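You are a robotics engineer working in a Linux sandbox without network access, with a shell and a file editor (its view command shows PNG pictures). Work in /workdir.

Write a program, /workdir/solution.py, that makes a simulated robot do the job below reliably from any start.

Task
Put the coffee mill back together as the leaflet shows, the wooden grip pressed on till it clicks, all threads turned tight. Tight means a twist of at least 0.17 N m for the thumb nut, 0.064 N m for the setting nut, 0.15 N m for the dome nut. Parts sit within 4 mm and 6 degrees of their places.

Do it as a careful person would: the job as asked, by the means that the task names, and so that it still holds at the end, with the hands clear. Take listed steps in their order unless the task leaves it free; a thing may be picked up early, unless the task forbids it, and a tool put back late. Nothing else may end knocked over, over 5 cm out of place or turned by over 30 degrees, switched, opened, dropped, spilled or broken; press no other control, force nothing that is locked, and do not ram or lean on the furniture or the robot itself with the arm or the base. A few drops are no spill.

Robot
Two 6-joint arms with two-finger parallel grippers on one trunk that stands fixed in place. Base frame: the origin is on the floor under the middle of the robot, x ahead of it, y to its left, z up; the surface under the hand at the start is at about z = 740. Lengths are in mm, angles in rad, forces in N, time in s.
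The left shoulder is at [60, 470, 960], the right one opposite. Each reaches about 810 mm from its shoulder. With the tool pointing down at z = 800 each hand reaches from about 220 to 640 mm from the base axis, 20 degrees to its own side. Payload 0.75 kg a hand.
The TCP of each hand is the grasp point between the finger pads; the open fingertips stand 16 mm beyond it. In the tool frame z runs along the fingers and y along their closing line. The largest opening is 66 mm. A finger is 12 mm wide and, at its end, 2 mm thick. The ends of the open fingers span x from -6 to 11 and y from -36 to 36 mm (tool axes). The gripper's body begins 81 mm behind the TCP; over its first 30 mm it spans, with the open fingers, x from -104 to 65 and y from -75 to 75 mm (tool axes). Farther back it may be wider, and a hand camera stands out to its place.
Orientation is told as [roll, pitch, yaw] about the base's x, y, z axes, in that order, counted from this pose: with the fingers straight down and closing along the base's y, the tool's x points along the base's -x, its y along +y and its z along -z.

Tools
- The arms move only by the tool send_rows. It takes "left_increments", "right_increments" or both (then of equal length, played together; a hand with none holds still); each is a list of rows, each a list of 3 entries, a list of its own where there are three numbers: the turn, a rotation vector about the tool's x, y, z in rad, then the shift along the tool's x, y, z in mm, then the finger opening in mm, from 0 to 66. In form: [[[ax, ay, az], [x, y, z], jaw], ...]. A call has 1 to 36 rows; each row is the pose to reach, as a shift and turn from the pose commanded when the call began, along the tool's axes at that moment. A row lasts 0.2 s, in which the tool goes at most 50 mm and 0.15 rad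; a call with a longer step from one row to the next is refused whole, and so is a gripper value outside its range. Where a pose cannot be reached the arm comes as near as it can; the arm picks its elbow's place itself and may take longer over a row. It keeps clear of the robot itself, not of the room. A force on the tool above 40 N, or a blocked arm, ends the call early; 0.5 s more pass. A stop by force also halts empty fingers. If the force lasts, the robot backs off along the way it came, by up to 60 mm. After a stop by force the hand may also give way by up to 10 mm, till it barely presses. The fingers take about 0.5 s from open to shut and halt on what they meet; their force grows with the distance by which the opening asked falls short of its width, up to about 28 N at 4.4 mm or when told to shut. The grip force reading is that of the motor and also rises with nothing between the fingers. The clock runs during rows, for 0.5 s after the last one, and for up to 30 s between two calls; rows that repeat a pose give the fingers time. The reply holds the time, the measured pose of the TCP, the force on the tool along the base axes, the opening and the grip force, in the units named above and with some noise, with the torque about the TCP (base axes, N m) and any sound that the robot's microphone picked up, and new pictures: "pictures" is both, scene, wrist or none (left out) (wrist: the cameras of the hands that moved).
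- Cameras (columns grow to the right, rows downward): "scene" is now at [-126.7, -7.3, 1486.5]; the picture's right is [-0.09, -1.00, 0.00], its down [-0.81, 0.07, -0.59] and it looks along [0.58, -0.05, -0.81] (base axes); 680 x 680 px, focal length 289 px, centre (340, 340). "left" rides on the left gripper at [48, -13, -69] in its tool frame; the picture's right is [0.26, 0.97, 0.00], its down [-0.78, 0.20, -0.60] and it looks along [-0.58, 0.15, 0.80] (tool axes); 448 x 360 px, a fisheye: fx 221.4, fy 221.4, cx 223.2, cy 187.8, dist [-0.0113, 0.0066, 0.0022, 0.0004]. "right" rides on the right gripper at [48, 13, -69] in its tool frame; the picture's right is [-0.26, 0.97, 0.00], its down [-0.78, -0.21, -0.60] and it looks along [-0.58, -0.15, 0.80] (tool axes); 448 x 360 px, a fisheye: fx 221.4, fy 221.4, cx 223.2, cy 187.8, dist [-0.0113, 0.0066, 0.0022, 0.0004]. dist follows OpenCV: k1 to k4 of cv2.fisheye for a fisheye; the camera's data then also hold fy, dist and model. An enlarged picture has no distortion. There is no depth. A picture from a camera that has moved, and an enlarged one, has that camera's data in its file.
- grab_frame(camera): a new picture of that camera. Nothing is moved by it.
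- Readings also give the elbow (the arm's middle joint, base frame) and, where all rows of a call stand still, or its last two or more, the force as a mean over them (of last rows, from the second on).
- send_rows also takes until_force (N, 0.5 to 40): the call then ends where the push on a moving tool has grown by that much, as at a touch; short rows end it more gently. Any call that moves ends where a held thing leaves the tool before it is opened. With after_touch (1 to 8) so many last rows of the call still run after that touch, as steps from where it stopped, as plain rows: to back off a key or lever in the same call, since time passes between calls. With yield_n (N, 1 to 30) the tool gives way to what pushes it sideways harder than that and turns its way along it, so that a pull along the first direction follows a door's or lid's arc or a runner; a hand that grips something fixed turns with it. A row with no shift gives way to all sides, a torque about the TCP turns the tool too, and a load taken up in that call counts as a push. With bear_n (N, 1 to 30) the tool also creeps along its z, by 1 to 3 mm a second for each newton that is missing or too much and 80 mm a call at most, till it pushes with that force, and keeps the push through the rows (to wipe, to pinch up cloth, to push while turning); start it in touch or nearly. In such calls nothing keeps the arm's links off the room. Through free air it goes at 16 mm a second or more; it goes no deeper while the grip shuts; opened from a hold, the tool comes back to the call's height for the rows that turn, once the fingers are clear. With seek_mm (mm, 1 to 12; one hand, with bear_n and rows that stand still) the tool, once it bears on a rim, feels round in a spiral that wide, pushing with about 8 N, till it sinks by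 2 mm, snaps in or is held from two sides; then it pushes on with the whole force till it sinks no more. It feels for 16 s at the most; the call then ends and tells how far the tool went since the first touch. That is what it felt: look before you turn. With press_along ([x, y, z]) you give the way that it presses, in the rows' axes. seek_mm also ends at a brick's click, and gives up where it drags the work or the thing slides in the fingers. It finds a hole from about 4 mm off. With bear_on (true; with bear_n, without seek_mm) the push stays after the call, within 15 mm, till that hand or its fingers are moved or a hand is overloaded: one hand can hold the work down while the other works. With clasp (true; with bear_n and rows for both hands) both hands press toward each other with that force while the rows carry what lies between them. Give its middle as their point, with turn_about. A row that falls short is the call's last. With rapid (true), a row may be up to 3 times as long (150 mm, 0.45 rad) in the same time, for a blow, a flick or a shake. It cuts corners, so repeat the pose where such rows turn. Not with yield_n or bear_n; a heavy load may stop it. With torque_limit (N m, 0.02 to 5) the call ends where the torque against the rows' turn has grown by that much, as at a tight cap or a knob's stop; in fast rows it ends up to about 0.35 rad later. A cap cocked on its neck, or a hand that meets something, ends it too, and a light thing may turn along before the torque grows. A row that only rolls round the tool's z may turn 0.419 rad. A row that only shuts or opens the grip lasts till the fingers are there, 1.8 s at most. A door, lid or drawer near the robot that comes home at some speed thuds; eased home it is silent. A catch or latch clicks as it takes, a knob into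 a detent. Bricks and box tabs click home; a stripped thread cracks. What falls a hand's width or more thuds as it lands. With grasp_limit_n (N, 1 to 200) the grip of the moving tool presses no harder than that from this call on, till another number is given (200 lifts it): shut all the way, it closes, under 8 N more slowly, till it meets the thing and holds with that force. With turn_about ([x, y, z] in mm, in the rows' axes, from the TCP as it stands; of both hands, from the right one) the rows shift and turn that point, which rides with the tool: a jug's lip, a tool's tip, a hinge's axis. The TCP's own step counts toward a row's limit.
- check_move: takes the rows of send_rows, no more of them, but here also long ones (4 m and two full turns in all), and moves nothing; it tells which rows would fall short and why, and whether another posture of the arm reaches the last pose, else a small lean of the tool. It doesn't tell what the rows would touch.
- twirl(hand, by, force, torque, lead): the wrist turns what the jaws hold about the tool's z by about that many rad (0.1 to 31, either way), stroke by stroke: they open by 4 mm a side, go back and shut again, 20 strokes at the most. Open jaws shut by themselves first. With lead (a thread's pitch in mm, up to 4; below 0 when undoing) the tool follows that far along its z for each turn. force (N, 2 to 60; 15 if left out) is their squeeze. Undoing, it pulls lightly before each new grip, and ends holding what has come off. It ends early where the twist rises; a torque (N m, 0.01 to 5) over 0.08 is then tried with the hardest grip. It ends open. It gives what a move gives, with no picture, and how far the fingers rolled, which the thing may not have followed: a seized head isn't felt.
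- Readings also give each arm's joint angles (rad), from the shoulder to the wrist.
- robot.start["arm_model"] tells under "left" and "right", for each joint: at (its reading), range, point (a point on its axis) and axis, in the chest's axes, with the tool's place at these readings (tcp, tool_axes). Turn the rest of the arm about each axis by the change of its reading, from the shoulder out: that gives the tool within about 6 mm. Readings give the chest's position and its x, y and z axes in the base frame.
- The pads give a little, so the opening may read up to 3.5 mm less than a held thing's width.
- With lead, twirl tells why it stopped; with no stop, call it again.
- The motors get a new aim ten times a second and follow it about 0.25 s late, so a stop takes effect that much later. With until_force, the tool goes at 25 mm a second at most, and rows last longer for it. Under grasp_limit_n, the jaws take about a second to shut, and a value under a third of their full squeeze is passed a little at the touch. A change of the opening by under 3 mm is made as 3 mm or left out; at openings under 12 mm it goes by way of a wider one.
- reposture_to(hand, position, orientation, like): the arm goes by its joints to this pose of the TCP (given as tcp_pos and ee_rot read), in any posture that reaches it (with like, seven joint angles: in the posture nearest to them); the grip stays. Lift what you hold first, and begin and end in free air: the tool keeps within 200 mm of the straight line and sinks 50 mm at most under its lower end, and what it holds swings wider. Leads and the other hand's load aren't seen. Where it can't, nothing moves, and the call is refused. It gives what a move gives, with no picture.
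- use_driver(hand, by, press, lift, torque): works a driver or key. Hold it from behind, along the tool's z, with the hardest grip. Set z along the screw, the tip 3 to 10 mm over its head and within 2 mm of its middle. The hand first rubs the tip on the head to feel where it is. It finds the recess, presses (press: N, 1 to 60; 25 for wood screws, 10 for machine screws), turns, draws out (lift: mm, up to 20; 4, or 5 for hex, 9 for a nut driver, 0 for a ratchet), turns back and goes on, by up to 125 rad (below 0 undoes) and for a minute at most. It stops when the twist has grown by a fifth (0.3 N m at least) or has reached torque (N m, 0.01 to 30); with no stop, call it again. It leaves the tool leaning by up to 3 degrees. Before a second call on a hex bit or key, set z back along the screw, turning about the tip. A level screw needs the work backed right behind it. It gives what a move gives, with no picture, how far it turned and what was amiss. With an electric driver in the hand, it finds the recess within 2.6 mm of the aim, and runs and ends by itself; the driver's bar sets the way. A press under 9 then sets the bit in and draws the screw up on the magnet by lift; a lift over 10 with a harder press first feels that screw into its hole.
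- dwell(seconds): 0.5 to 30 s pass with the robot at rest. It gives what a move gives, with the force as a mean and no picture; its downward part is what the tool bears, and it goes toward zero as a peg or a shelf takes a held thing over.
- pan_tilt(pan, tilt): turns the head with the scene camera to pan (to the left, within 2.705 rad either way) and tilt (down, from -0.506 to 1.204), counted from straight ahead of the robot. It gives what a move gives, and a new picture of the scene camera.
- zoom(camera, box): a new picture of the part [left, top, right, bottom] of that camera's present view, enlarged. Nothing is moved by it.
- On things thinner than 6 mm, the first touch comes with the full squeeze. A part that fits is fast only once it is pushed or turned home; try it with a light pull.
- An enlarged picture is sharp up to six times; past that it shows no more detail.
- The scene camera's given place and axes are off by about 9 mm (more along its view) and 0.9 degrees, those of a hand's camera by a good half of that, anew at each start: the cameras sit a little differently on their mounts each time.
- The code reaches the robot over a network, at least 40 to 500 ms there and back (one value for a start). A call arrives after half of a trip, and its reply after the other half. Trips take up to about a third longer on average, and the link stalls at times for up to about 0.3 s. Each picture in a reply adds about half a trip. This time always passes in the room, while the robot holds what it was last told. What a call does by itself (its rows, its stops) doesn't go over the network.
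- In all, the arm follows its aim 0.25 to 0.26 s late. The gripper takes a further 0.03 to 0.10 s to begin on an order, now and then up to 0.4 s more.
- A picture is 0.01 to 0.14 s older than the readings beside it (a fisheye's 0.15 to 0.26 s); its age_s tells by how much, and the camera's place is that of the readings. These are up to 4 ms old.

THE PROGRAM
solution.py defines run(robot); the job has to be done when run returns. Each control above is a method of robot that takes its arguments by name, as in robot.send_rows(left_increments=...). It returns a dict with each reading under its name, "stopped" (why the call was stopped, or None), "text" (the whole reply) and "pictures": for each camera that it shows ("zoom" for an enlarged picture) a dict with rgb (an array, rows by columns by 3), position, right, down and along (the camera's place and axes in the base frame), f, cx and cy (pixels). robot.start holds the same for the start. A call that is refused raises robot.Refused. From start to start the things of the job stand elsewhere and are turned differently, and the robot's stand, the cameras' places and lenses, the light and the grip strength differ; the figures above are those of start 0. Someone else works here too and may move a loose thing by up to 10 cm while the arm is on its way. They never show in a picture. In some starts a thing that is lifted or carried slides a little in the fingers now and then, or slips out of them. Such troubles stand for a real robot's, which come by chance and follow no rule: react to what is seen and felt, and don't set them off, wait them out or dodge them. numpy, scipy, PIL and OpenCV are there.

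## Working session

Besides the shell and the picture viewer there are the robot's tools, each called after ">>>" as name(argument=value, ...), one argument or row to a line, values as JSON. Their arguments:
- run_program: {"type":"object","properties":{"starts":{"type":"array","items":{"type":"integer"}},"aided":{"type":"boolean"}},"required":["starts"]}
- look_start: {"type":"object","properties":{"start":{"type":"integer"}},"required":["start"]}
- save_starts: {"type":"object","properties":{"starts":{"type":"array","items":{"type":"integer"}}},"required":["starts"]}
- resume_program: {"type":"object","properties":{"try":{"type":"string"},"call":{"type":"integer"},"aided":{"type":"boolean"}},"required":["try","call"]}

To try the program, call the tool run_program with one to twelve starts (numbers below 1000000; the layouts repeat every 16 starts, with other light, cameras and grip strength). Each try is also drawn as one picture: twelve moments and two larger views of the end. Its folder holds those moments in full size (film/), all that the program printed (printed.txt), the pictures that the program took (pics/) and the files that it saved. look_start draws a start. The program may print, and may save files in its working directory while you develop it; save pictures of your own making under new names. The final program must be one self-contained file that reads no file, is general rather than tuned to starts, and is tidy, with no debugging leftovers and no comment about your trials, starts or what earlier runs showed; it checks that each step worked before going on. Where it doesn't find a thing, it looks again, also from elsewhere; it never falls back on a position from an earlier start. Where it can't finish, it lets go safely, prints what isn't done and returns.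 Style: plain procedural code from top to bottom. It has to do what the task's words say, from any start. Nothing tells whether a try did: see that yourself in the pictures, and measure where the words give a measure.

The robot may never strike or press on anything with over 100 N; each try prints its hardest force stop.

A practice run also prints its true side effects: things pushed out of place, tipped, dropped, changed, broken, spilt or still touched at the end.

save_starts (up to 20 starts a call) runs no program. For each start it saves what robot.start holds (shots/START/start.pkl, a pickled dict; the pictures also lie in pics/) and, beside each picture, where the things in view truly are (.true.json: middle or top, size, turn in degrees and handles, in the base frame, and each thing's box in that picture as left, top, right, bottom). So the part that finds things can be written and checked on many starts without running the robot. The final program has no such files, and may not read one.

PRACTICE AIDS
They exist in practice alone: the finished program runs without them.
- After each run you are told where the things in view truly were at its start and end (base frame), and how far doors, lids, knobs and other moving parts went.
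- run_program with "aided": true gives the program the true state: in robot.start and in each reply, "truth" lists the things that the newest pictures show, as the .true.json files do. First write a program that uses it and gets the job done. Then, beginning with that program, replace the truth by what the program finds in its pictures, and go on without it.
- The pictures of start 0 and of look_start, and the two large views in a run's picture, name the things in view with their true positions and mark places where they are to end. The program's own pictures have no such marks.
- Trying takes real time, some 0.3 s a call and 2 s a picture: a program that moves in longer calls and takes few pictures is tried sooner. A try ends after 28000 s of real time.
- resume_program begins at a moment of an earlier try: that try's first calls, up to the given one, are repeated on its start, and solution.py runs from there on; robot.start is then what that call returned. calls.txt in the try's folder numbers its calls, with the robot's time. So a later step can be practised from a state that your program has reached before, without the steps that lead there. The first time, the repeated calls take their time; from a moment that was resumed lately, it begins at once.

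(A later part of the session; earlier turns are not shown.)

>>> run_program(
  starts=[43,50,49,60,52,7,16,17,20,21,23,25],
  aided=true,
)

```text
start 43: the program ran to its end; ended at 2342 s after 1824 calls; force stops 0; side effects: none; picture: runs/058_start43/film.png
truly, at the start (base frame, mm): mill case middle [617.0, -64.0, 812.0], turned -90.0 degrees; grounds tray middle [438.0, 64.0, 757.0], turned -65.0 degrees; top board middle [685.0, 107.0, 754.0], turned -120.0 degrees; burr ring middle [579.0, -222.0, 752.0], turned -75.0 degrees; burr spindle middle [517.0, -133.0, 797.0], turned -85.0 degrees; red hopper middle [682.0, -190.0, 756.0], turned -93.0 degrees; iron bridge middle [453.0, -163.0, 753.0], turned -67.0 degrees; white spacer middle [468.0, 162.0, 746.0], turned -106.0 degrees; mill crank middle [403.0, -184.0, 761.0], turned -67.0 degrees; brass collar middle [339.0, -269.0, 744.0], turned -102.0 degrees; thumb nut middle [509.0, 241.0, 746.0], turned -84.0 degrees; thumb nut middle [410.0, 191.0, 746.0], turned -87.0 degrees; setting nut middle [621.0, 253.0, 745.0], turned -110.0 degrees; dome nut middle [458.0, -271.0, 749.0], turned -57.0 degrees; wooden grip middle [636.0, -304.0, 759.0], turned -116.0 degrees; bridge rest middle [428.0, -174.0, 745.0], turned -67.0 degrees
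truly, at the end (base frame, mm): mill case middle [246.0, 29.0, 812.0], turned 2.0 degrees; grounds tray middle [248.0, 15.0, 767.0], turned 2.0 degrees; top board middle [245.0, 28.0, 829.0], turned -178.0 degrees; burr ring middle [246.0, 28.0, 825.0], turned -58.0 degrees; burr spindle middle [247.0, 28.0, 867.0], turned 93.0 degrees; red hopper middle [245.0, 27.0, 849.0], turned -49.0 degrees; iron bridge middle [246.0, 28.0, 868.0], turned -178.0 degrees; white spacer middle [247.0, 28.0, 877.0], turned -129.0 degrees; mill crank middle [265.0, -7.0, 904.0], turned -62.0 degrees; brass collar middle [246.0, 29.0, 911.0], turned -142.0 degrees; thumb nut middle [196.0, 27.0, 877.0], turned -140.0 degrees; thumb nut middle [296.0, 31.0, 877.0], turned -117.0 degrees; setting nut middle [247.0, 28.0, 888.0], turned -28.0 degrees; dome nut middle [247.0, 28.0, 925.0], turned -137.0 degrees; wooden grip middle [284.0, -43.0, 919.0], turned -65.0 degrees; blue xylophone bar middle [445.0, 440.0, 745.0], turned -92.0 degrees
The mill is together.
calls 1824 cpu 53 MB 286

start 50: the program ran to its end; ended at 2731 s after 2211 calls; force stops 0; side effects: none; picture: runs/058_start50/film.png
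truly, at the start (base frame, mm): mill case middle [613.0, -55.0, 812.0], turned -96.0 degrees; grounds tray middle [397.0, 10.0, 757.0], turned -90.0 degrees; top board middle [652.0, 161.0, 754.0], turned -74.0 degrees; burr ring middle [575.0, -182.0, 752.0], turned -120.0 degrees; burr spindle middle [554.0, -264.0, 797.0], turned -82.0 degrees; red hopper middle [676.0, -207.0, 756.0], turned -84.0 degrees; iron bridge middle [498.0, -115.0, 753.0], turned -96.0 degrees; white spacer middle [551.0, 168.0, 746.0], turned -92.0 degrees; mill crank middle [444.0, -109.0, 761.0], turned -96.0 degrees; brass collar middle [466.0, -366.0, 744.0], turned -89.0 degrees; thumb nut middle [426.0, 77.0, 746.0], turned -59.0 degrees; thumb nut middle [331.0, 108.0, 746.0], turned -122.0 degrees; setting nut middle [552.0, 273.0, 745.0], turned -106.0 degrees; dome nut middle [445.0, -201.0, 749.0], turned -108.0 degrees; wooden grip middle [578.0, -353.0, 759.0], turned -110.0 degrees; bridge rest middle [471.0, -112.0, 745.0], turned -96.0 degrees
truly, at the end (base frame, mm): mill case middle [245.0, 31.0, 812.0], turned 0.0 degrees; grounds tray middle [246.0, 17.0, 767.0], turned 0.0 degrees; top board middle [246.0, 30.0, 829.0], turned -180.0 degrees; burr ring middle [246.0, 29.0, 825.0], turned -137.0 degrees; burr spindle middle [246.0, 30.0, 867.0], turned -125.0 degrees; red hopper middle [247.0, 27.0, 849.0], turned 11.0 degrees; iron bridge middle [246.0, 30.0, 868.0], turned -180.0 degrees; white spacer middle [246.0, 30.0, 877.0], turned -115.0 degrees; mill crank middle [264.0, -5.0, 904.0], turned -64.0 degrees; brass collar middle [246.0, 31.0, 911.0], turned -111.0 degrees; thumb nut middle [195.0, 31.0, 877.0], turned -108.0 degrees; thumb nut middle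 [295.0, 31.0, 877.0], turned -112.0 degrees; setting nut middle [246.0, 30.0, 888.0], turned 129.0 degrees; dome nut middle [246.0, 30.0, 925.0], turned 134.0 degrees; wooden grip middle [282.0, -42.0, 919.0], turned -69.0 degrees; blue xylophone bar middle [445.0, 440.0, 745.0], turned -92.0 degrees
Setback: the thumb has tipped in the fingers.
The mill is together.
calls 2211 cpu 59 MB 286

start 49: the program ran to its end; ended at 2893 s after 2069 calls; force stops 0; side effects: none; picture: runs/058_start49/film.png
truly, at the start (base frame, mm): mill case middle [631.0, -57.0, 812.0], turned -97.0 degrees; grounds tray middle [433.0, 22.0, 757.0], turned -96.0 degrees; top board middle [702.0, 142.0, 754.0], turned -65.0 degrees; burr ring middle [531.0, -198.0, 752.0], turned -88.0 degrees; burr spindle middle [490.0, -138.0, 797.0], turned -92.0 degrees; red hopper middle [648.0, -217.0, 756.0], turned -101.0 degrees; iron bridge middle [417.0, -140.0, 753.0], turned -99.0 degrees; white spacer middle [492.0, 95.0, 746.0], turned -60.0 degrees; mill crank middle [364.0, -131.0, 761.0], turned -99.0 degrees; brass collar middle [462.0, -251.0, 744.0], turned -98.0 degrees; thumb nut middle [400.0, 142.0, 746.0], turned -90.0 degrees; thumb nut middle [506.0, 246.0, 746.0], turned -57.0 degrees; setting nut middle [610.0, 271.0, 745.0], turned -105.0 degrees; dome nut middle [552.0, -293.0, 749.0], turned -67.0 degrees; wooden grip middle [643.0, -317.0, 759.0], turned -92.0 degrees; bridge rest middle [391.0, -136.0, 745.0], turned -99.0 degrees
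truly, at the end (base frame, mm): mill case middle [243.0, 33.0, 812.0], turned 6.0 degrees; grounds tray middle [245.0, 20.0, 767.0], turned 6.0 degrees; top board middle [244.0, 32.0, 829.0], turned 7.0 degrees; burr ring middle [244.0, 32.0, 825.0], turned -130.0 degrees; burr spindle middle [244.0, 33.0, 867.0], turned 51.0 degrees; red hopper middle [244.0, 31.0, 849.0], turned -61.0 degrees; iron bridge middle [244.0, 33.0, 868.0], turned -174.0 degrees; white spacer middle [244.0, 32.0, 877.0], turned -91.0 degrees; mill crank middle [266.0, 0.0, 904.0], turned -57.0 degrees; brass collar middle [243.0, 33.0, 911.0], turned -129.0 degrees; thumb nut middle [293.0, 38.0, 877.0], turned -128.0 degrees; thumb nut middle [193.0, 28.0, 877.0], turned -126.0 degrees; setting nut middle [244.0, 33.0, 888.0], turned -49.0 degrees; dome nut middle [244.0, 33.0, 925.0], turned -136.0 degrees; wooden grip middle [288.0, -34.0, 919.0], turned -42.0 degrees; blue xylophone bar middle [445.0, 440.0, 745.0], turned -92.0 degrees
The mill is together.
calls 2069 cpu 62 MB 286

start 60: the program ran to its end; ended at 3224 s after 1964 calls; force stops 0; side effects: none; picture: runs/058_start60/film.png
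truly, at the start (base frame, mm): mill case middle [645.0, -52.0, 812.0], turned -80.0 degrees; grounds tray middle [410.0, 35.0, 757.0], turned -56.0 degrees; top board middle [692.0, 123.0, 754.0], turned -82.0 degrees; burr ring middle [580.0, -210.0, 752.0], turned -63.0 degrees; burr spindle middle [542.0, -276.0, 797.0], turned -98.0 degrees; red hopper middle [678.0, -191.0, 756.0], turned -92.0 degrees; iron bridge middle [490.0, -160.0, 753.0], turned -95.0 degrees; white spacer middle [528.0, 121.0, 746.0], turned -86.0 degrees; mill crank middle [436.0, -154.0, 761.0], turned -95.0 degrees; brass collar middle [516.0, -356.0, 744.0], turned -99.0 degrees; thumb nut middle [561.0, 175.0, 746.0], turned -94.0 degrees; thumb nut middle [380.0, 164.0, 746.0], turned -91.0 degrees; setting nut middle [534.0, 273.0, 745.0], turned -93.0 degrees; dome nut middle [571.0, -349.0, 749.0], turned -95.0 degrees; wooden grip middle [619.0, -285.0, 759.0], turned -108.0 degrees; bridge rest middle [463.0, -157.0, 745.0], turned -95.0 degrees
truly, at the end (base frame, mm): mill case middle [259.0, 25.0, 812.0], turned 4.0 degrees; grounds tray middle [260.0, 12.0, 767.0], turned 4.0 degrees; top board middle [258.0, 25.0, 829.0], turned -177.0 degrees; burr ring middle [258.0, 24.0, 825.0], turned 96.0 degrees; burr spindle middle [258.0, 24.0, 867.0], turned 39.0 degrees; red hopper middle [259.0, 23.0, 849.0], turned -44.0 degrees; iron bridge middle [258.0, 24.0, 868.0], turned -176.0 degrees; white spacer middle [258.0, 24.0, 877.0], turned -135.0 degrees; mill crank middle [276.0, -10.0, 904.0], turned -62.0 degrees; brass collar middle [258.0, 25.0, 911.0], turned -113.0 degrees; thumb nut middle [209.0, 22.0, 877.0], turned -120.0 degrees; thumb nut middle [308.0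, 28.0, 877.0], turned -113.0 degrees; setting nut middle [258.0, 24.0, 888.0], turned -9.0 degrees; dome nut middle [258.0, 24.0, 925.0], turned -174.0 degrees; wooden grip middle [295.0, -46.0, 919.0], turned -64.0 degrees; blue xylophone bar middle [445.0, 440.0, 745.0], turned -92.0 degrees
The mill is together.
calls 1964 cpu 62 MB 285

start 52: the program ran to its end; ended at 401 s after 205 calls; force stops 0; side effects: none; picture: runs/058_start52/film.png
truly, at the start (base frame, mm): mill case middle [645.0, -56.0, 812.0], turned -79.0 degrees; grounds tray middle [451.0, 58.0, 757.0], turned -60.0 degrees; top board middle [705.0, 136.0, 754.0], turned -94.0 degrees; burr ring middle [482.0, -67.0, 752.0], turned -74.0 degrees; burr spindle middle [568.0, -271.0, 797.0], turned -84.0 degrees; red hopper middle [657.0, -211.0, 756.0], turned -65.0 degrees; iron bridge middle [448.0, -215.0, 753.0], turned -123.0 degrees; white spacer middle [502.0, 156.0, 746.0], turned -85.0 degrees; mill crank middle [402.0, -185.0, 761.0], turned -123.0 degrees; brass collar middle [465.0, -308.0, 744.0], turned -78.0 degrees; thumb nut middle [545.0, 232.0, 746.0], turned -67.0 degrees; thumb nut middle [446.0, 259.0, 746.0], turned -91.0 degrees; setting nut middle [595.0, 153.0, 745.0], turned -96.0 degrees; dome nut middle [627.0, -378.0, 749.0], turned -73.0 degrees; wooden grip middle [695.0, -347.0, 759.0], turned -81.0 degrees; bridge rest middle [425.0, -201.0, 745.0], turned -123.0 degrees
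truly, at the end (base frame, mm): mill case middle [262.0, -1.0, 812.0], turned 2.0 degrees; grounds tray middle [451.0, 58.0, 757.0], turned -60.0 degrees; top board middle [710.0, 97.0, 754.0], turned -80.0 degrees; burr ring middle [482.0, -67.0, 752.0], turned -74.0 degrees; burr spindle middle [568.0, -271.0, 797.0], turned -84.0 degrees; red hopper middle [657.0, -211.0, 756.0], turned -65.0 degrees; iron bridge middle [448.0, -215.0, 753.0], turned -123.0 degrees; white spacer middle [502.0, 156.0, 746.0], turned -85.0 degrees; mill crank middle [402.0, -185.0, 761.0], turned -123.0 degrees; brass collar middle [465.0, -308.0, 744.0], turned -78.0 degrees; thumb nut middle [545.0, 232.0, 746.0], turned -67.0 degrees; thumb nut middle [446.0, 259.0, 746.0], turned -91.0 degrees; setting nut middle [595.0, 153.0, 745.0], turned -96.0 degrees; dome nut middle [627.0, -378.0, 749.0], turned -73.0 degrees; wooden grip middle [695.0, -347.0, 759.0], turned -81.0 degrees; board rest middle [704.0, 133.0, 745.0], turned -90.0 degrees
Setback: stopped in row 6 (left hand): the held thing left the tool; the commanded pose is now the measured one.
Setback: no hand can move the board.
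Setback: no hand can move the board.
Setback: no hand can move the board.
Setback: no hand can move the board.
Setback: no hand can move the board.
Not done: top board, tray, shutting the tray, burr ring, spindle, hopper, bridge, first thumb nut, running it down, second thumb nut, running it down, tightening the thumb nuts, spacer, setting nut, running it down, tightening the setting nut, crank, collar, dome nut, running it down, tightening the dome nut, wooden grip, pressing the grip on, clearing the hands.
calls 205 cpu 51 MB 286

start 7: the program ran to its end; ended at 3510 s after 2040 calls; force stops 0; side effects: none; picture: runs/058_start7/film.png
truly, at the start (base frame, mm): mill case middle [647.0, -65.0, 812.0], turned -94.0 degrees; grounds tray middle [426.0, -20.0, 757.0], turned -82.0 degrees; top board middle [679.0, 136.0, 754.0], turned -60.0 degrees; burr ring middle [541.0, -180.0, 752.0], turned -93.0 degrees; burr spindle middle [586.0, -254.0, 797.0], turned -100.0 degrees; red hopper middle [672.0, -222.0, 756.0], turned -74.0 degrees; iron bridge middle [459.0, -195.0, 753.0], turned -81.0 degrees; white spacer middle [536.0, 55.0, 746.0], turned -104.0 degrees; mill crank middle [406.0, -202.0, 761.0], turned -81.0 degrees; brass collar middle [546.0, -251.0, 744.0], turned -87.0 degrees; thumb nut middle [565.0, 256.0, 746.0], turned -85.0 degrees; thumb nut middle [328.0, 146.0, 746.0], turned -54.0 degrees; setting nut middle [557.0, 146.0, 745.0], turned -108.0 degrees; dome nut middle [551.0, -338.0, 749.0], turned -80.0 degrees; wooden grip middle [704.0, -336.0, 759.0], turned -85.0 degrees; bridge rest middle [433.0, -199.0, 745.0], turned -81.0 degrees
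truly, at the end (base frame, mm): mill case middle [257.0, 12.0, 812.0], turned -2.0 degrees; grounds tray middle [257.0, -1.0, 767.0], turned -3.0 degrees; top board middle [257.0, 12.0, 829.0], turned 178.0 degrees; burr ring middle [257.0, 11.0, 825.0], turned -32.0 degrees; burr spindle middle [258.0, 12.0, 867.0], turned -154.0 degrees; red hopper middle [257.0, 10.0, 849.0], turned -33.0 degrees; iron bridge middle [257.0, 11.0, 868.0], turned 178.0 degrees; white spacer middle [258.0, 12.0, 877.0], turned -130.0 degrees; mill crank middle [274.0, -24.0, 904.0], turned -65.0 degrees; brass collar middle [258.0, 12.0, 911.0], turned -148.0 degrees; thumb nut middle [207.0, 14.0, 877.0], turned -153.0 degrees; thumb nut middle [307.0, 10.0, 877.0], turned -61.0 degrees; setting nut middle [258.0, 12.0, 888.0], turned 124.0 degrees; dome nut middle [258.0, 12.0, 925.0], turned -140.0 degrees; wooden grip middle [291.0, -61.0, 918.0], turned -29.0 degrees; blue xylophone bar middle [445.0, 440.0, 745.0], turned -92.0 degrees
The mill is together.
calls 2040 cpu 56 MB 286

start 16: the program ran to its end; ended at 3437 s after 2112 calls; force stops 0; side effects: none; picture: runs/058_start16/film.png
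truly, at the start (base frame, mm): mill case middle [587.0, -48.0, 812.0], turned -91.0 degrees; grounds tray middle [486.0, 79.0, 757.0], turned -75.0 degrees; top board middle [671.0, 154.0, 754.0], turned -108.0 degrees; burr ring middle [544.0, -182.0, 752.0], turned -63.0 degrees; burr spindle middle [472.0, -231.0, 797.0], turned -118.0 degrees; red hopper middle [645.0, -235.0, 756.0], turned -97.0 degrees; iron bridge middle [391.0, -112.0, 753.0], turned -98.0 degrees; white spacer middle [524.0, 191.0, 746.0], turned -58.0 degrees; mill crank middle [338.0, -104.0, 761.0], turned -98.0 degrees; brass collar middle [510.0, -338.0, 744.0], turned -81.0 degrees; thumb nut middle [385.0, 69.0, 746.0], turned -109.0 degrees; thumb nut middle [412.0, 189.0, 746.0], turned -99.0 degrees; setting nut middle [578.0, 271.0, 745.0], turned -91.0 degrees; dome nut middle [566.0, -308.0, 749.0], turned -69.0 degrees; wooden grip middle [619.0, -355.0, 759.0], turned -96.0 degrees; bridge rest middle [364.0, -108.0, 745.0], turned -98.0 degrees
truly, at the end (base frame, mm): mill case middle [243.0, 60.0, 812.0], turned 7.0 degrees; grounds tray middle [245.0, 47.0, 767.0], turned 7.0 degrees; top board middle [244.0, 60.0, 829.0], turned -173.0 degrees; burr ring middle [244.0, 59.0, 825.0], turned -116.0 degrees; burr spindle middle [244.0, 60.0, 867.0], turned 111.0 degrees; red hopper middle [244.0, 58.0, 849.0], turned 18.0 degrees; iron bridge middle [244.0, 60.0, 868.0], turned -174.0 degrees; white spacer middle [244.0, 60.0, 877.0], turned -104.0 degrees; mill crank middle [264.0, 26.0, 904.0], turned -60.0 degrees; brass collar middle [244.0, 60.0, 911.0], turned -107.0 degrees; thumb nut middle [193.0, 54.0, 877.0], turned 101.0 degrees; thumb nut middle [293.0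, 66.0, 877.0], turned -147.0 degrees; setting nut middle [244.0, 60.0, 888.0], turned 79.0 degrees; dome nut middle [244.0, 60.0, 925.0], turned -134.0 degrees; wooden grip middle [284.0, -9.0, 919.0], turned -36.0 degrees; blue xylophone bar middle [445.0, 440.0, 745.0], turned -92.0 degrees
Setback: stopped in row 5 (left hand): the held thing left the tool; the commanded pose is now the measured one.
The mill is together.
calls 2112 cpu 77 MB 285

start 17: the program ran to its end; ended at 2619 s after 1917 calls; force stops 0; side effects: none; picture: runs/058_start17/film.png
truly, at the start (base frame, mm): mill case middle [631.0, -57.0, 812.0], turned -97.0 degrees; grounds tray middle [433.0, 22.0, 757.0], turned -96.0 degrees; top board middle [702.0, 142.0, 754.0], turned -65.0 degrees; burr ring middle [531.0, -198.0, 752.0], turned -88.0 degrees; burr spindle middle [490.0, -138.0, 797.0], turned -92.0 degrees; red hopper middle [648.0, -217.0, 756.0], turned -101.0 degrees; iron bridge middle [417.0, -140.0, 753.0], turned -99.0 degrees; white spacer middle [492.0, 95.0, 746.0], turned -60.0 degrees; mill crank middle [364.0, -131.0, 761.0], turned -99.0 degrees; brass collar middle [462.0, -251.0, 744.0], turned -98.0 degrees; thumb nut middle [400.0, 142.0, 746.0], turned -90.0 degrees; thumb nut middle [506.0, 246.0, 746.0], turned -57.0 degrees; setting nut middle [610.0, 271.0, 745.0], turned -105.0 degrees; dome nut middle [552.0, -293.0, 749.0], turned -67.0 degrees; wooden grip middle [643.0, -317.0, 759.0], turned -92.0 degrees; bridge rest middle [391.0, -136.0, 745.0], turned -99.0 degrees
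truly, at the end (base frame, mm): mill case middle [248.0, 16.0, 812.0], turned 4.0 degrees; grounds tray middle [249.0, 3.0, 767.0], turned 4.0 degrees; top board middle [248.0, 15.0, 829.0], turned 4.0 degrees; burr ring middle [247.0, 15.0, 825.0], turned -134.0 degrees; burr spindle middle [248.0, 16.0, 867.0], turned -163.0 degrees; red hopper middle [248.0, 16.0, 849.0], turned -58.0 degrees; iron bridge middle [248.0, 16.0, 868.0], turned -176.0 degrees; white spacer middle [248.0, 16.0, 877.0], turned -105.0 degrees; mill crank middle [266.0, -19.0, 904.0], turned -63.0 degrees; brass collar middle [248.0, 17.0, 911.0], turned -137.0 degrees; thumb nut middle [298.0, 20.0, 877.0], turned -132.0 degrees; thumb nut middle [198.0, 12.0, 877.0], turned -91.0 degrees; setting nut middle [248.0, 16.0, 888.0], turned 101.0 degrees; dome nut middle [248.0, 16.0, 925.0], turned -133.0 degrees; wooden grip middle [285.0, -55.0, 919.0], turned -80.0 degrees; blue xylophone bar middle [445.0, 440.0, 745.0], turned -92.0 degrees
The mill is together.
calls 1917 cpu 54 MB 286

start 20: the program ran to its end; ended at 2768 s after 1839 calls; force stops 0; side effects: none; picture: runs/058_start20/film.png
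truly, at the start (base frame, mm): mill case middle [645.0, -56.0, 812.0], turned -79.0 degrees; grounds tray middle [451.0, 58.0, 757.0], turned -60.0 degrees; top board middle [705.0, 136.0, 754.0], turned -94.0 degrees; burr ring middle [482.0, -67.0, 752.0], turned -74.0 degrees; burr spindle middle [568.0, -271.0, 797.0], turned -84.0 degrees; red hopper middle [657.0, -211.0, 756.0], turned -65.0 degrees; iron bridge middle [448.0, -215.0, 753.0], turned -123.0 degrees; white spacer middle [502.0, 156.0, 746.0], turned -85.0 degrees; mill crank middle [402.0, -185.0, 761.0], turned -123.0 degrees; brass collar middle [465.0, -308.0, 744.0], turned -78.0 degrees; thumb nut middle [545.0, 232.0, 746.0], turned -67.0 degrees; thumb nut middle [446.0, 259.0, 746.0], turned -91.0 degrees; setting nut middle [595.0, 153.0, 745.0], turned -96.0 degrees; dome nut middle [627.0, -378.0, 749.0], turned -73.0 degrees; wooden grip middle [695.0, -347.0, 759.0], turned -81.0 degrees; bridge rest middle [425.0, -201.0, 745.0], turned -123.0 degrees
truly, at the end (base frame, mm): mill case middle [268.0, 15.0, 812.0], turned 2.0 degrees; grounds tray middle [269.0, 2.0, 767.0], turned 2.0 degrees; top board middle [268.0, 15.0, 829.0], turned -178.0 degrees; burr ring middle [268.0, 15.0, 825.0], turned -87.0 degrees; burr spindle middle [267.0, 15.0, 867.0], turned -170.0 degrees; red hopper middle [268.0, 15.0, 849.0], turned -18.0 degrees; iron bridge middle [268.0, 15.0, 868.0], turned -177.0 degrees; white spacer middle [268.0, 15.0, 877.0], turned -116.0 degrees; mill crank middle [283.0, -21.0, 904.0], turned -67.0 degrees; brass collar middle [268.0, 15.0, 911.0], turned -107.0 degrees; thumb nut middle [318.0, 17.0, 877.0], turned -118.0 degrees; thumb nut middle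 [218.0, 13.0, 877.0], turned -128.0 degrees; setting nut middle [267.0, 15.0, 888.0], turned 127.0 degrees; dome nut middle [267.0, 15.0, 925.0], turned -78.0 degrees; wooden grip middle [299.0, -58.0, 919.0], turned -29.0 degrees; blue xylophone bar middle [445.0, 440.0, 745.0], turned -92.0 degrees
Setback: stopped in row 8 (left hand): the held thing left the tool; the commanded pose is now the measured one.
Setback: the dome has tipped in the fingers.
The mill is together.
calls 1839 cpu 83 MB 286

start 21: the program ran to its end; ended at 2750 s after 2176 calls; force stops 0; side effects: none; picture: runs/058_start21/film.png
truly, at the start (base frame, mm): mill case middle [639.0, -63.0, 812.0], turned -84.0 degrees; grounds tray middle [435.0, 67.0, 757.0], turned -114.0 degrees; top board middle [674.0, 114.0, 754.0], turned -96.0 degrees; burr ring middle [577.0, -184.0, 752.0], turned -90.0 degrees; burr spindle middle [479.0, -234.0, 797.0], turned -106.0 degrees; red hopper middle [667.0, -211.0, 756.0], turned -86.0 degrees; iron bridge middle [491.0, -119.0, 753.0], turned -108.0 degrees; white spacer middle [574.0, 79.0, 746.0], turned -97.0 degrees; mill crank middle [439.0, -102.0, 761.0], turned -108.0 degrees; brass collar middle [472.0, -351.0, 744.0], turned -109.0 degrees; thumb nut middle [517.0, 202.0, 746.0], turned -91.0 degrees; thumb nut middle [566.0, 140.0, 746.0], turned -68.0 degrees; setting nut middle [586.0, 274.0, 745.0], turned -104.0 degrees; dome nut middle [548.0, -251.0, 749.0], turned -102.0 degrees; wooden grip middle [589.0, -340.0, 759.0], turned -101.0 degrees; bridge rest middle [465.0, -111.0, 745.0], turned -108.0 degrees
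truly, at the end (base frame, mm): mill case middle [265.0, 18.0, 812.0], turned 0.0 degrees; grounds tray middle [264.0, 5.0, 767.0], turned 0.0 degrees; top board middle [266.0, 18.0, 829.0], turned -179.0 degrees; burr ring middle [266.0, 18.0, 825.0], turned -91.0 degrees; burr spindle middle [265.0, 18.0, 867.0], turned -139.0 degrees; red hopper middle [266.0, 17.0, 849.0], turned -44.0 degrees; iron bridge middle [266.0, 19.0, 868.0], turned 180.0 degrees; white spacer middle [266.0, 18.0, 877.0], turned -121.0 degrees; mill crank middle [291.0, -11.0, 904.0], turned -49.0 degrees; brass collar middle [265.0, 18.0, 912.0], turned -127.0 degrees; thumb nut middle [315.0, 18.0, 877.0], turned -141.0 degrees; thumb nut middle [215.0, 18.0, 877.0], turned -157.0 degrees; setting nut middle [265.0, 18.0, 889.0], turned 156.0 degrees; dome nut middle [265.0, 18.0, 925.0], turned -152.0 degrees; wooden grip middle [318.0, -42.0, 918.0], turned -64.0 degrees; blue xylophone bar middle [445.0, 440.0, 745.0], turned -92.0 degrees
Setback: stopped in row 9 (right hand): the held thing left the tool; the commanded pose is now the measured one.
Setback: the grip does not go onto the crank.
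The mill is together.
calls 2176 cpu 77 MB 286

start 23: the program ran to its end; ended at 633 s after 229 calls; force stops 0; side effects: none; picture: runs/058_start23/film.png
truly, at the start (base frame, mm): mill case middle [647.0, -65.0, 812.0], turned -94.0 degrees; grounds tray middle [426.0, -20.0, 757.0], turned -82.0 degrees; top board middle [679.0, 136.0, 754.0], turned -60.0 degrees; burr ring middle [541.0, -180.0, 752.0], turned -93.0 degrees; burr spindle middle [586.0, -254.0, 797.0], turned -100.0 degrees; red hopper middle [672.0, -222.0, 756.0], turned -74.0 degrees; iron bridge middle [459.0, -195.0, 753.0], turned -81.0 degrees; white spacer middle [536.0, 55.0, 746.0], turned -104.0 degrees; mill crank middle [406.0, -202.0, 761.0], turned -81.0 degrees; brass collar middle [546.0, -251.0, 744.0], turned -87.0 degrees; thumb nut middle [565.0, 256.0, 746.0], turned -85.0 degrees; thumb nut middle [328.0, 146.0, 746.0], turned -54.0 degrees; setting nut middle [557.0, 146.0, 745.0], turned -108.0 degrees; dome nut middle [551.0, -338.0, 749.0], turned -80.0 degrees; wooden grip middle [704.0, -336.0, 759.0], turned -85.0 degrees; bridge rest middle [433.0, -199.0, 745.0], turned -81.0 degrees
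truly, at the end (base frame, mm): mill case middle [314.0, -23.0, 812.0], turned -115.0 degrees; grounds tray middle [474.0, -42.0, 757.0], turned -90.0 degrees; top board middle [679.0, 136.0, 754.0], turned -60.0 degrees; burr ring middle [540.0, -180.0, 752.0], turned -93.0 degrees; burr spindle middle [586.0, -254.0, 797.0], turned -100.0 degrees; red hopper middle [672.0, -222.0, 756.0], turned -74.0 degrees; iron bridge middle [459.0, -195.0, 753.0], turned -81.0 degrees; white spacer middle [536.0, 55.0, 746.0], turned -104.0 degrees; mill crank middle [406.0, -202.0, 761.0], turned -81.0 degrees; brass collar middle [546.0, -251.0, 744.0], turned -87.0 degrees; thumb nut middle [565.0, 256.0, 746.0], turned -85.0 degrees; thumb nut middle [328.0, 146.0, 746.0], turned -54.0 degrees; setting nut middle [557.0, 146.0, 745.0], turned -108.0 degrees; dome nut middle [551.0, -338.0, 749.0], turned -80.0 degrees; wooden grip middle [704.0, -336.0, 759.0], turned -85.0 degrees; blue xylophone bar middle [445.0, 440.0, 745.0], turned -92.0 degrees
Setback: stopped in row 28 (right hand): the held thing left the tool; the commanded pose is now the measured one.
Setback: the case is nowhere to be seen.
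Setback: the case is nowhere to be seen.
Setback: the case is nowhere to be seen.
Not done: case, top board, tray, shutting the tray, burr ring, spindle, hopper, bridge, first thumb nut, running it down, second thumb nut, running it down, tightening the thumb nuts, spacer, setting nut, running it down, tightening the setting nut, crank, collar, dome nut, running it down, tightening the dome nut, wooden grip, pressing the grip on, clearing the hands.
calls 229 cpu 95 MB 286

start 25: the program ran to its end; ended at 2363 s after 1798 calls; force stops 0; side effects: none; picture: runs/058_start25/film.png
truly, at the start (base frame, mm): mill case middle [648.0, -47.0, 812.0], turned -96.0 degrees; grounds tray middle [482.0, 36.0, 757.0], turned -108.0 degrees; top board middle [643.0, 123.0, 754.0], turned -80.0 degrees; burr ring middle [573.0, -170.0, 752.0], turned -111.0 degrees; burr spindle middle [566.0, -247.0, 797.0], turned -126.0 degrees; red hopper middle [679.0, -197.0, 756.0], turned -91.0 degrees; iron bridge middle [411.0, -118.0, 753.0], turned -78.0 degrees; white spacer middle [441.0, 122.0, 746.0], turned -88.0 degrees; mill crank middle [358.0, -128.0, 761.0], turned -78.0 degrees; brass collar middle [517.0, -272.0, 744.0], turned -97.0 degrees; thumb nut middle [371.0, 39.0, 746.0], turned -59.0 degrees; thumb nut middle [438.0, 173.0, 746.0], turned -93.0 degrees; setting nut middle [540.0, 234.0, 745.0], turned -55.0 degrees; dome nut middle [446.0, -229.0, 749.0], turned -98.0 degrees; wooden grip middle [543.0, -333.0, 759.0], turned -68.0 degrees; bridge rest middle [385.0, -123.0, 745.0], turned -78.0 degrees
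truly, at the end (base frame, mm): mill case middle [242.0, 41.0, 812.0], turned 7.0 degrees; grounds tray middle [244.0, 28.0, 767.0], turned 7.0 degrees; top board middle [243.0, 40.0, 829.0], turned -173.0 degrees; burr ring middle [242.0, 40.0, 825.0], turned -122.0 degrees; burr spindle middle [243.0, 41.0, 867.0], turned 50.0 degrees; red hopper middle [242.0, 39.0, 849.0], turned -51.0 degrees; iron bridge middle [243.0, 41.0, 868.0], turned 7.0 degrees; white spacer middle [243.0, 40.0, 877.0], turned -118.0 degrees; mill crank middle [267.0, 10.0, 904.0], turned -53.0 degrees; brass collar middle [243.0, 41.0, 911.0], turned -111.0 degrees; thumb nut middle [291.0, 47.0, 877.0], turned -104.0 degrees; thumb nut middle [192.0, 36.0, 877.0], turned 131.0 degrees; setting nut middle [243.0, 41.0, 888.0], turned -141.0 degrees; dome nut middle [243.0, 41.0, 925.0], turned -150.0 degrees; wooden grip middle [292.0, -23.0, 919.0], turned -17.0 degrees; blue xylophone bar middle [445.0, 440.0, 745.0], turned -92.0 degrees
The mill is together.
calls 1798 cpu 50 MB 286
```

```bash
cd /workdir && python3 dev/tight2.py '058*'; for s in 52 16 20 21 23 50; do echo "== $s"; grep -n -B6 -m2 MISHAP runs/058_start$s/log.txt | cut -c1-220; done
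```

```text
16  -32   65   64   64 |  -20   57   56   56 |  -83   -6   -7   -7 |  137  143  144
17   -9   46   46   46 |  -47   36   36   35 |  -72   -8   -8   -8 |  133   92   93
20  -39   31   30   30 |  -40   42   41   41 |  -83   -7   -7   -7 |  144   30   31
21  -22   22   22   21 |  -32   38   38   38 |  -65   -5   -5   -5 |  107   58   57
23  nan  nan  nan  nan |  nan  nan  nan  nan |  nan  nan  nan  nan |  nan  nan  nan
25  -50   20   21   21 |  -31   57   57   57 |  -86   -7   -7   -7 |  142   36   36
43  -36   29   29   29 |  -40   49   49   49 |  -81   -6   -6   -5 |  106   39   39
49  -22   44   45   44 |  -55   42   42   42 |  -90   -5   -6   -4 |  111   46   46
50  -51   22   22   22 |  -51   47   47   47 |  -75   -1   -1    0 |  158   30   29
52  nan  nan  nan  nan |  nan  nan  nan  nan |  nan  nan  nan  nan |  nan  nan  nan
60  -23   28   28   27 |  -38   36   36   36 |  -88   -9   -9   -9 |  108   89   89
7  -51   29   29   29 |  -44   60   60   60 |  -75  -10  -10  -10 |  106   66   66
== 52
64-[89 167s] mill [ 0.1  0.3  0.2  0.  -0.1 -0.1] cas 0.68/407
65-[89 167s]    . case [262.7   1.3 740.4] y92 ERR[0.9 2.1 0.5] dy-0.0 t0.2/0
66-[91 174s] locate left True 0.93/143 moved [-0.9 -0.4  2. ] board [702.7 141.5 751.7] y-4 ERR[-2.3  5.5  1.4] dy0.5 t0.0/0
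67-[102 188s] glide True -1.2 at0 [-0.  -1.3  0.8] end [-0.  -1.3  0.8  2.4]
68-[106 193s] take left board [700.2 183.4 773.1] az-6/t52 miss [-1.4  0.4  0.5  0.6 -1.7  2.4] w 40.0
69-[108 198s] NEWS send_rows ['stopped in row 6 (left hand): the held thing left the tool; the commanded pose is now the measured one']
70:[109 199s] MISHAP stopped in row 6 (left hand): the held thing left the tool; the commanded pose is now the measured one
71-[119 212s] SEARCH 3 2 0.96 board [708.6 102.4 750. ] y11 ERR[-1.4  5.4 -0.3] dy0.7 t0.0/0
72-[122 220s] locate left True 0.71/130 moved [ 1.2  9.6 -2.9] rest [704.8 151.5 736.9] y0.3 t0.0
73-[125 228s] locate left True 0.82/160 moved [ 1.7 -2.   1.6] rest [706.5 149.5 738.4] y0.9 t0.0
74-[125 228s] EXAMINE True board [709.1 101.3 751. ] y11 ERR[-0.9  4.3  0.7] dy0.6 t0.0/0 | 0:214+182 0:212+182 0:159+185 0:159+185
75-[125 228s] ======== step 2 top board cpu 17
76-[125 228s] put_aside board
77:[125 228s] MISHAP no hand can move the board
== 16
60-[94 187s] mill [ 0.2  0.6  0.5  0.1 -0.2  0.3] cas 0.58/568
61-[94 187s]    . case [259.3  45.6 742.1] y99 ERR[3.3 2.5 2.1] dy0.5 t0.1/0
62-[96 194s] locate left True 0.95/127 moved [0.1 1.2 2.3] board [673.2 161.7 751.8] y-18 ERR[2.2 7.7 1.5] dy0.2 t0.0/0
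63-[106 209s] glide True -1.2 at0 [-1.2  0.7 -1. ] end [-1.2  0.7 -1.   2.1]
64-[109 213s] take left board [682.9 202.7 771.8] az-18/t36 miss [ 0.2  0.8  1.3 -0.3 -1.1  0.2] w 39.9
65-[111 218s] NEWS send_rows ['stopped in row 5 (left hand): the held thing left the tool; the commanded pose is now the measured one']
66:[112 219s] MISHAP stopped in row 5 (left hand): the held thing left the tool; the commanded pose is now the measured one
== 20
76-[153 252s] ======== step 3 tray cpu 11
77-[153 252s] put_aside tray
78-[156 266s] locate left True 0.80/573 moved [-0.2  0.2  1.7] tray [449.6  60.8 741.8] y30 ERR[-1.9  2.5  1.4] dy0.4 t0.0/0
79-[163 274s] glide True -1.2 at0 [-0.7  0.5  0.4] end [-0.7  0.5  0.4  1.8]
80-[166 277s] take left tray [428.9  48.5 770.8] az30/t0 miss [ 0.1 -0.1  1.  -0.4 -0.   0.1] w 56.2
81-[167 280s] NEWS send_rows ['stopped in row 8 (left hand): the held thing left the tool; the commanded pose is now the measured one']
82:[168 280s] MISHAP stopped in row 8 (left hand): the held thing left the tool; the commanded pose is now the measured one
--
630-[1414 2096s] ======== step 20 dome nut cpu 69
631-[1416 2103s] locate right True 0.77/257 moved [-0.7 -0.2 -1.1] dome [ 628.5 -374.9  738.9] y17 ERR[ 1.5  3.1 -0.4] dy0.3 t0.0/0
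632-[1424 2114s] glide True -1.2 at0 [-2.8  0.2  0. ] end [-2.8  0.2  0.   2.2]
633-[1426 2116s] take right dome [ 628.9 -375.1  756.9] az-50/t0 miss [-0.5  0.1  0.   0.1 -0.2 -0.2] w 22.0
634-[1427 2119s] vantage [-18.  -9.   0.] [250.2   7.  969.9] az-162/t-0
635-[1430 2132s] load 0.88/214 [-0.8 -0.4  1.5 -0.2  5.1 -0.1] dome [249.1   6.4 948.7] y-94 ERR[-0.8  2.2  0.3] dy0.8 t5.0/5
636:[1430 2132s] MISHAP the dome has tipped in the fingers
== 21
153-[347 499s] ======== step 8 bridge cpu 20
154-[349 506s] locate right True 0.93/240 moved [ 1.4 -0.4  0.9] bridge [ 491.4 -127.1  750.4] y-19 ERR[ 0.4 -8.1  0.3] dy-0.5 t0.0/0
155-[356 513s] glide True -1.2 at0 [-1.9 -1.6  0.3] end [-1.9 -1.6  0.3  1.8]
156-[358 515s] take right bridge [ 492.7 -124.7  762.2] az72/t0 miss [-0.7 -0.4  1.2  0.2 -0.3 -0.1] w 17.6
157-[359 517s] vantage [ 18. -27.   0.] [284.7 -21.5 964.2] az1/t0
158-[360 520s] NEWS send_rows ['stopped in row 9 (right hand): the held thing left the tool; the commanded pose is now the measured one']
159:[361 521s] MISHAP stopped in row 9 (right hand): the held thing left the tool; the commanded pose is now the measured one
--
967-[2086 2621s]    . crank [269.3  12.2 893.6] y41 ERR[ 0.8 -5.5 -0.4] dy-0.8 t4.1/4
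968-[2102 2638s] glide False 4 
969-     x [-0.3 -0.2 -0.2 -0.  -0.3 -0.3 -0.2  0.7  0.8  0.4  0.3  0.3  0.5  0.7] 
970-     y [-1.1 -1.  -1.2 -0.9 -0.7 -0.7 -0.5  1.1  1.3  0.3  0.1  0.   0.2  0.2] 
971-     z [9.3 8.9 6.9 6.9 6.8 6.9 7.  4.6 4.2 1.  0.9 0.9 0.9 0.7] 
972-     F [ 1.3  1.   0.9  0.7 -0.3 -1.2  0.2  0.8  1.7  0.8  2.5 -0.2  2.8  5.8]
973:[2104 2642s] MISHAP the grip does not go onto the crank
== 23
61-[79 128s] let_go [452.8 -39.7 768.6] az0/t-0 w 55.9
62-[83 133s] locate right True 0.86/556 moved [1.1 0.2 0.5] tray [476.6 -39.8 740.5] y0 ERR[2.  2.2 0.1] dy0.0 t0.0/0
63-[85 137s] locate right True 0.74/340 moved [-2.1  1.1  0.6] case [649.1 -62.  740.6] y-4 ERR[2.1 3.  0.7] dy-0.0 t0.0/0
64-[91 146s] glide True -1.2 at0 [-1.1  0.4  0.4] end [-1.1  0.4  0.4  1.4]
65-[92 147s] take right case [ 639.4 -110.5  831.2] az-4/t42 miss [ 0.7  0.7 -0.7  0.   0.5 -0.2] w 13.7
66-[96 162s] NEWS send_rows ['stopped in row 28 (right hand): the held thing left the tool; the commanded pose is now the measured one']
67:[97 162s] MISHAP stopped in row 28 (right hand): the held thing left the tool; the commanded pose is now the measured one
--
78-[131 282s] SEARCH 2 2 0.18 case [304.4 -71.  740. ] y16 ERR[ -9.6 -48.    0. ] dy41.2 t0.0/0
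79-[131 282s] SEARCH 2 0 0.12 case [300.6  86.2 750. ] y-104 ERR[-13.4 109.2  10. ] dy-78.6 t0.0/0
80-[136 304s] SEARCH 2 2 0.00 case
81-[136 304s] SEARCH 2 0 0.00 case
82-[141 320s] SEARCH 2 2 0.00 case
83-[141 320s] SEARCH 2 0 0.00 case
84:[141 320s] MISHAP the case is nowhere to be seen
== 50
237-     x [-0.7 -0.6 -0.6 -0.5 -0.4 -0.1  0.   0.   0.1  0.1  0.2  0.9  1.3  1.4] 
238-     y [-0.1 -0.2 -0.6  0.2  0.3  0.4 -0.3 -0.3 -0.4 -0.5 -0.6 -1.4 -2.1 -2.1] 
239-     z [ 7.4  6.6  5.8  3.4  2.2  0.6 -0.1 -0.2 -0.3 -0.3 -0.3 -1.3 -1.9 -2.6] 
240-     F [ 1.   1.6  1.5  1.7  0.2  1.3  1.   6.5  7.4 10.2  9.2 10.1 10.2  9.2]
241-[558 728s] vantage [18. -9.  0.] [332.   11.9 931.4] az-38/t1
242-[560 729s] load 0.94/229 [ 0.8  0.4 -1.9 -0.8 20.3  2.2] thumb [327.7  16.1 917.8] y63 ERR[-0.6  5.6  1.9] dy2.0 t20.5/21
243:[560 729s] MISHAP the thumb has tipped in the fingers
```

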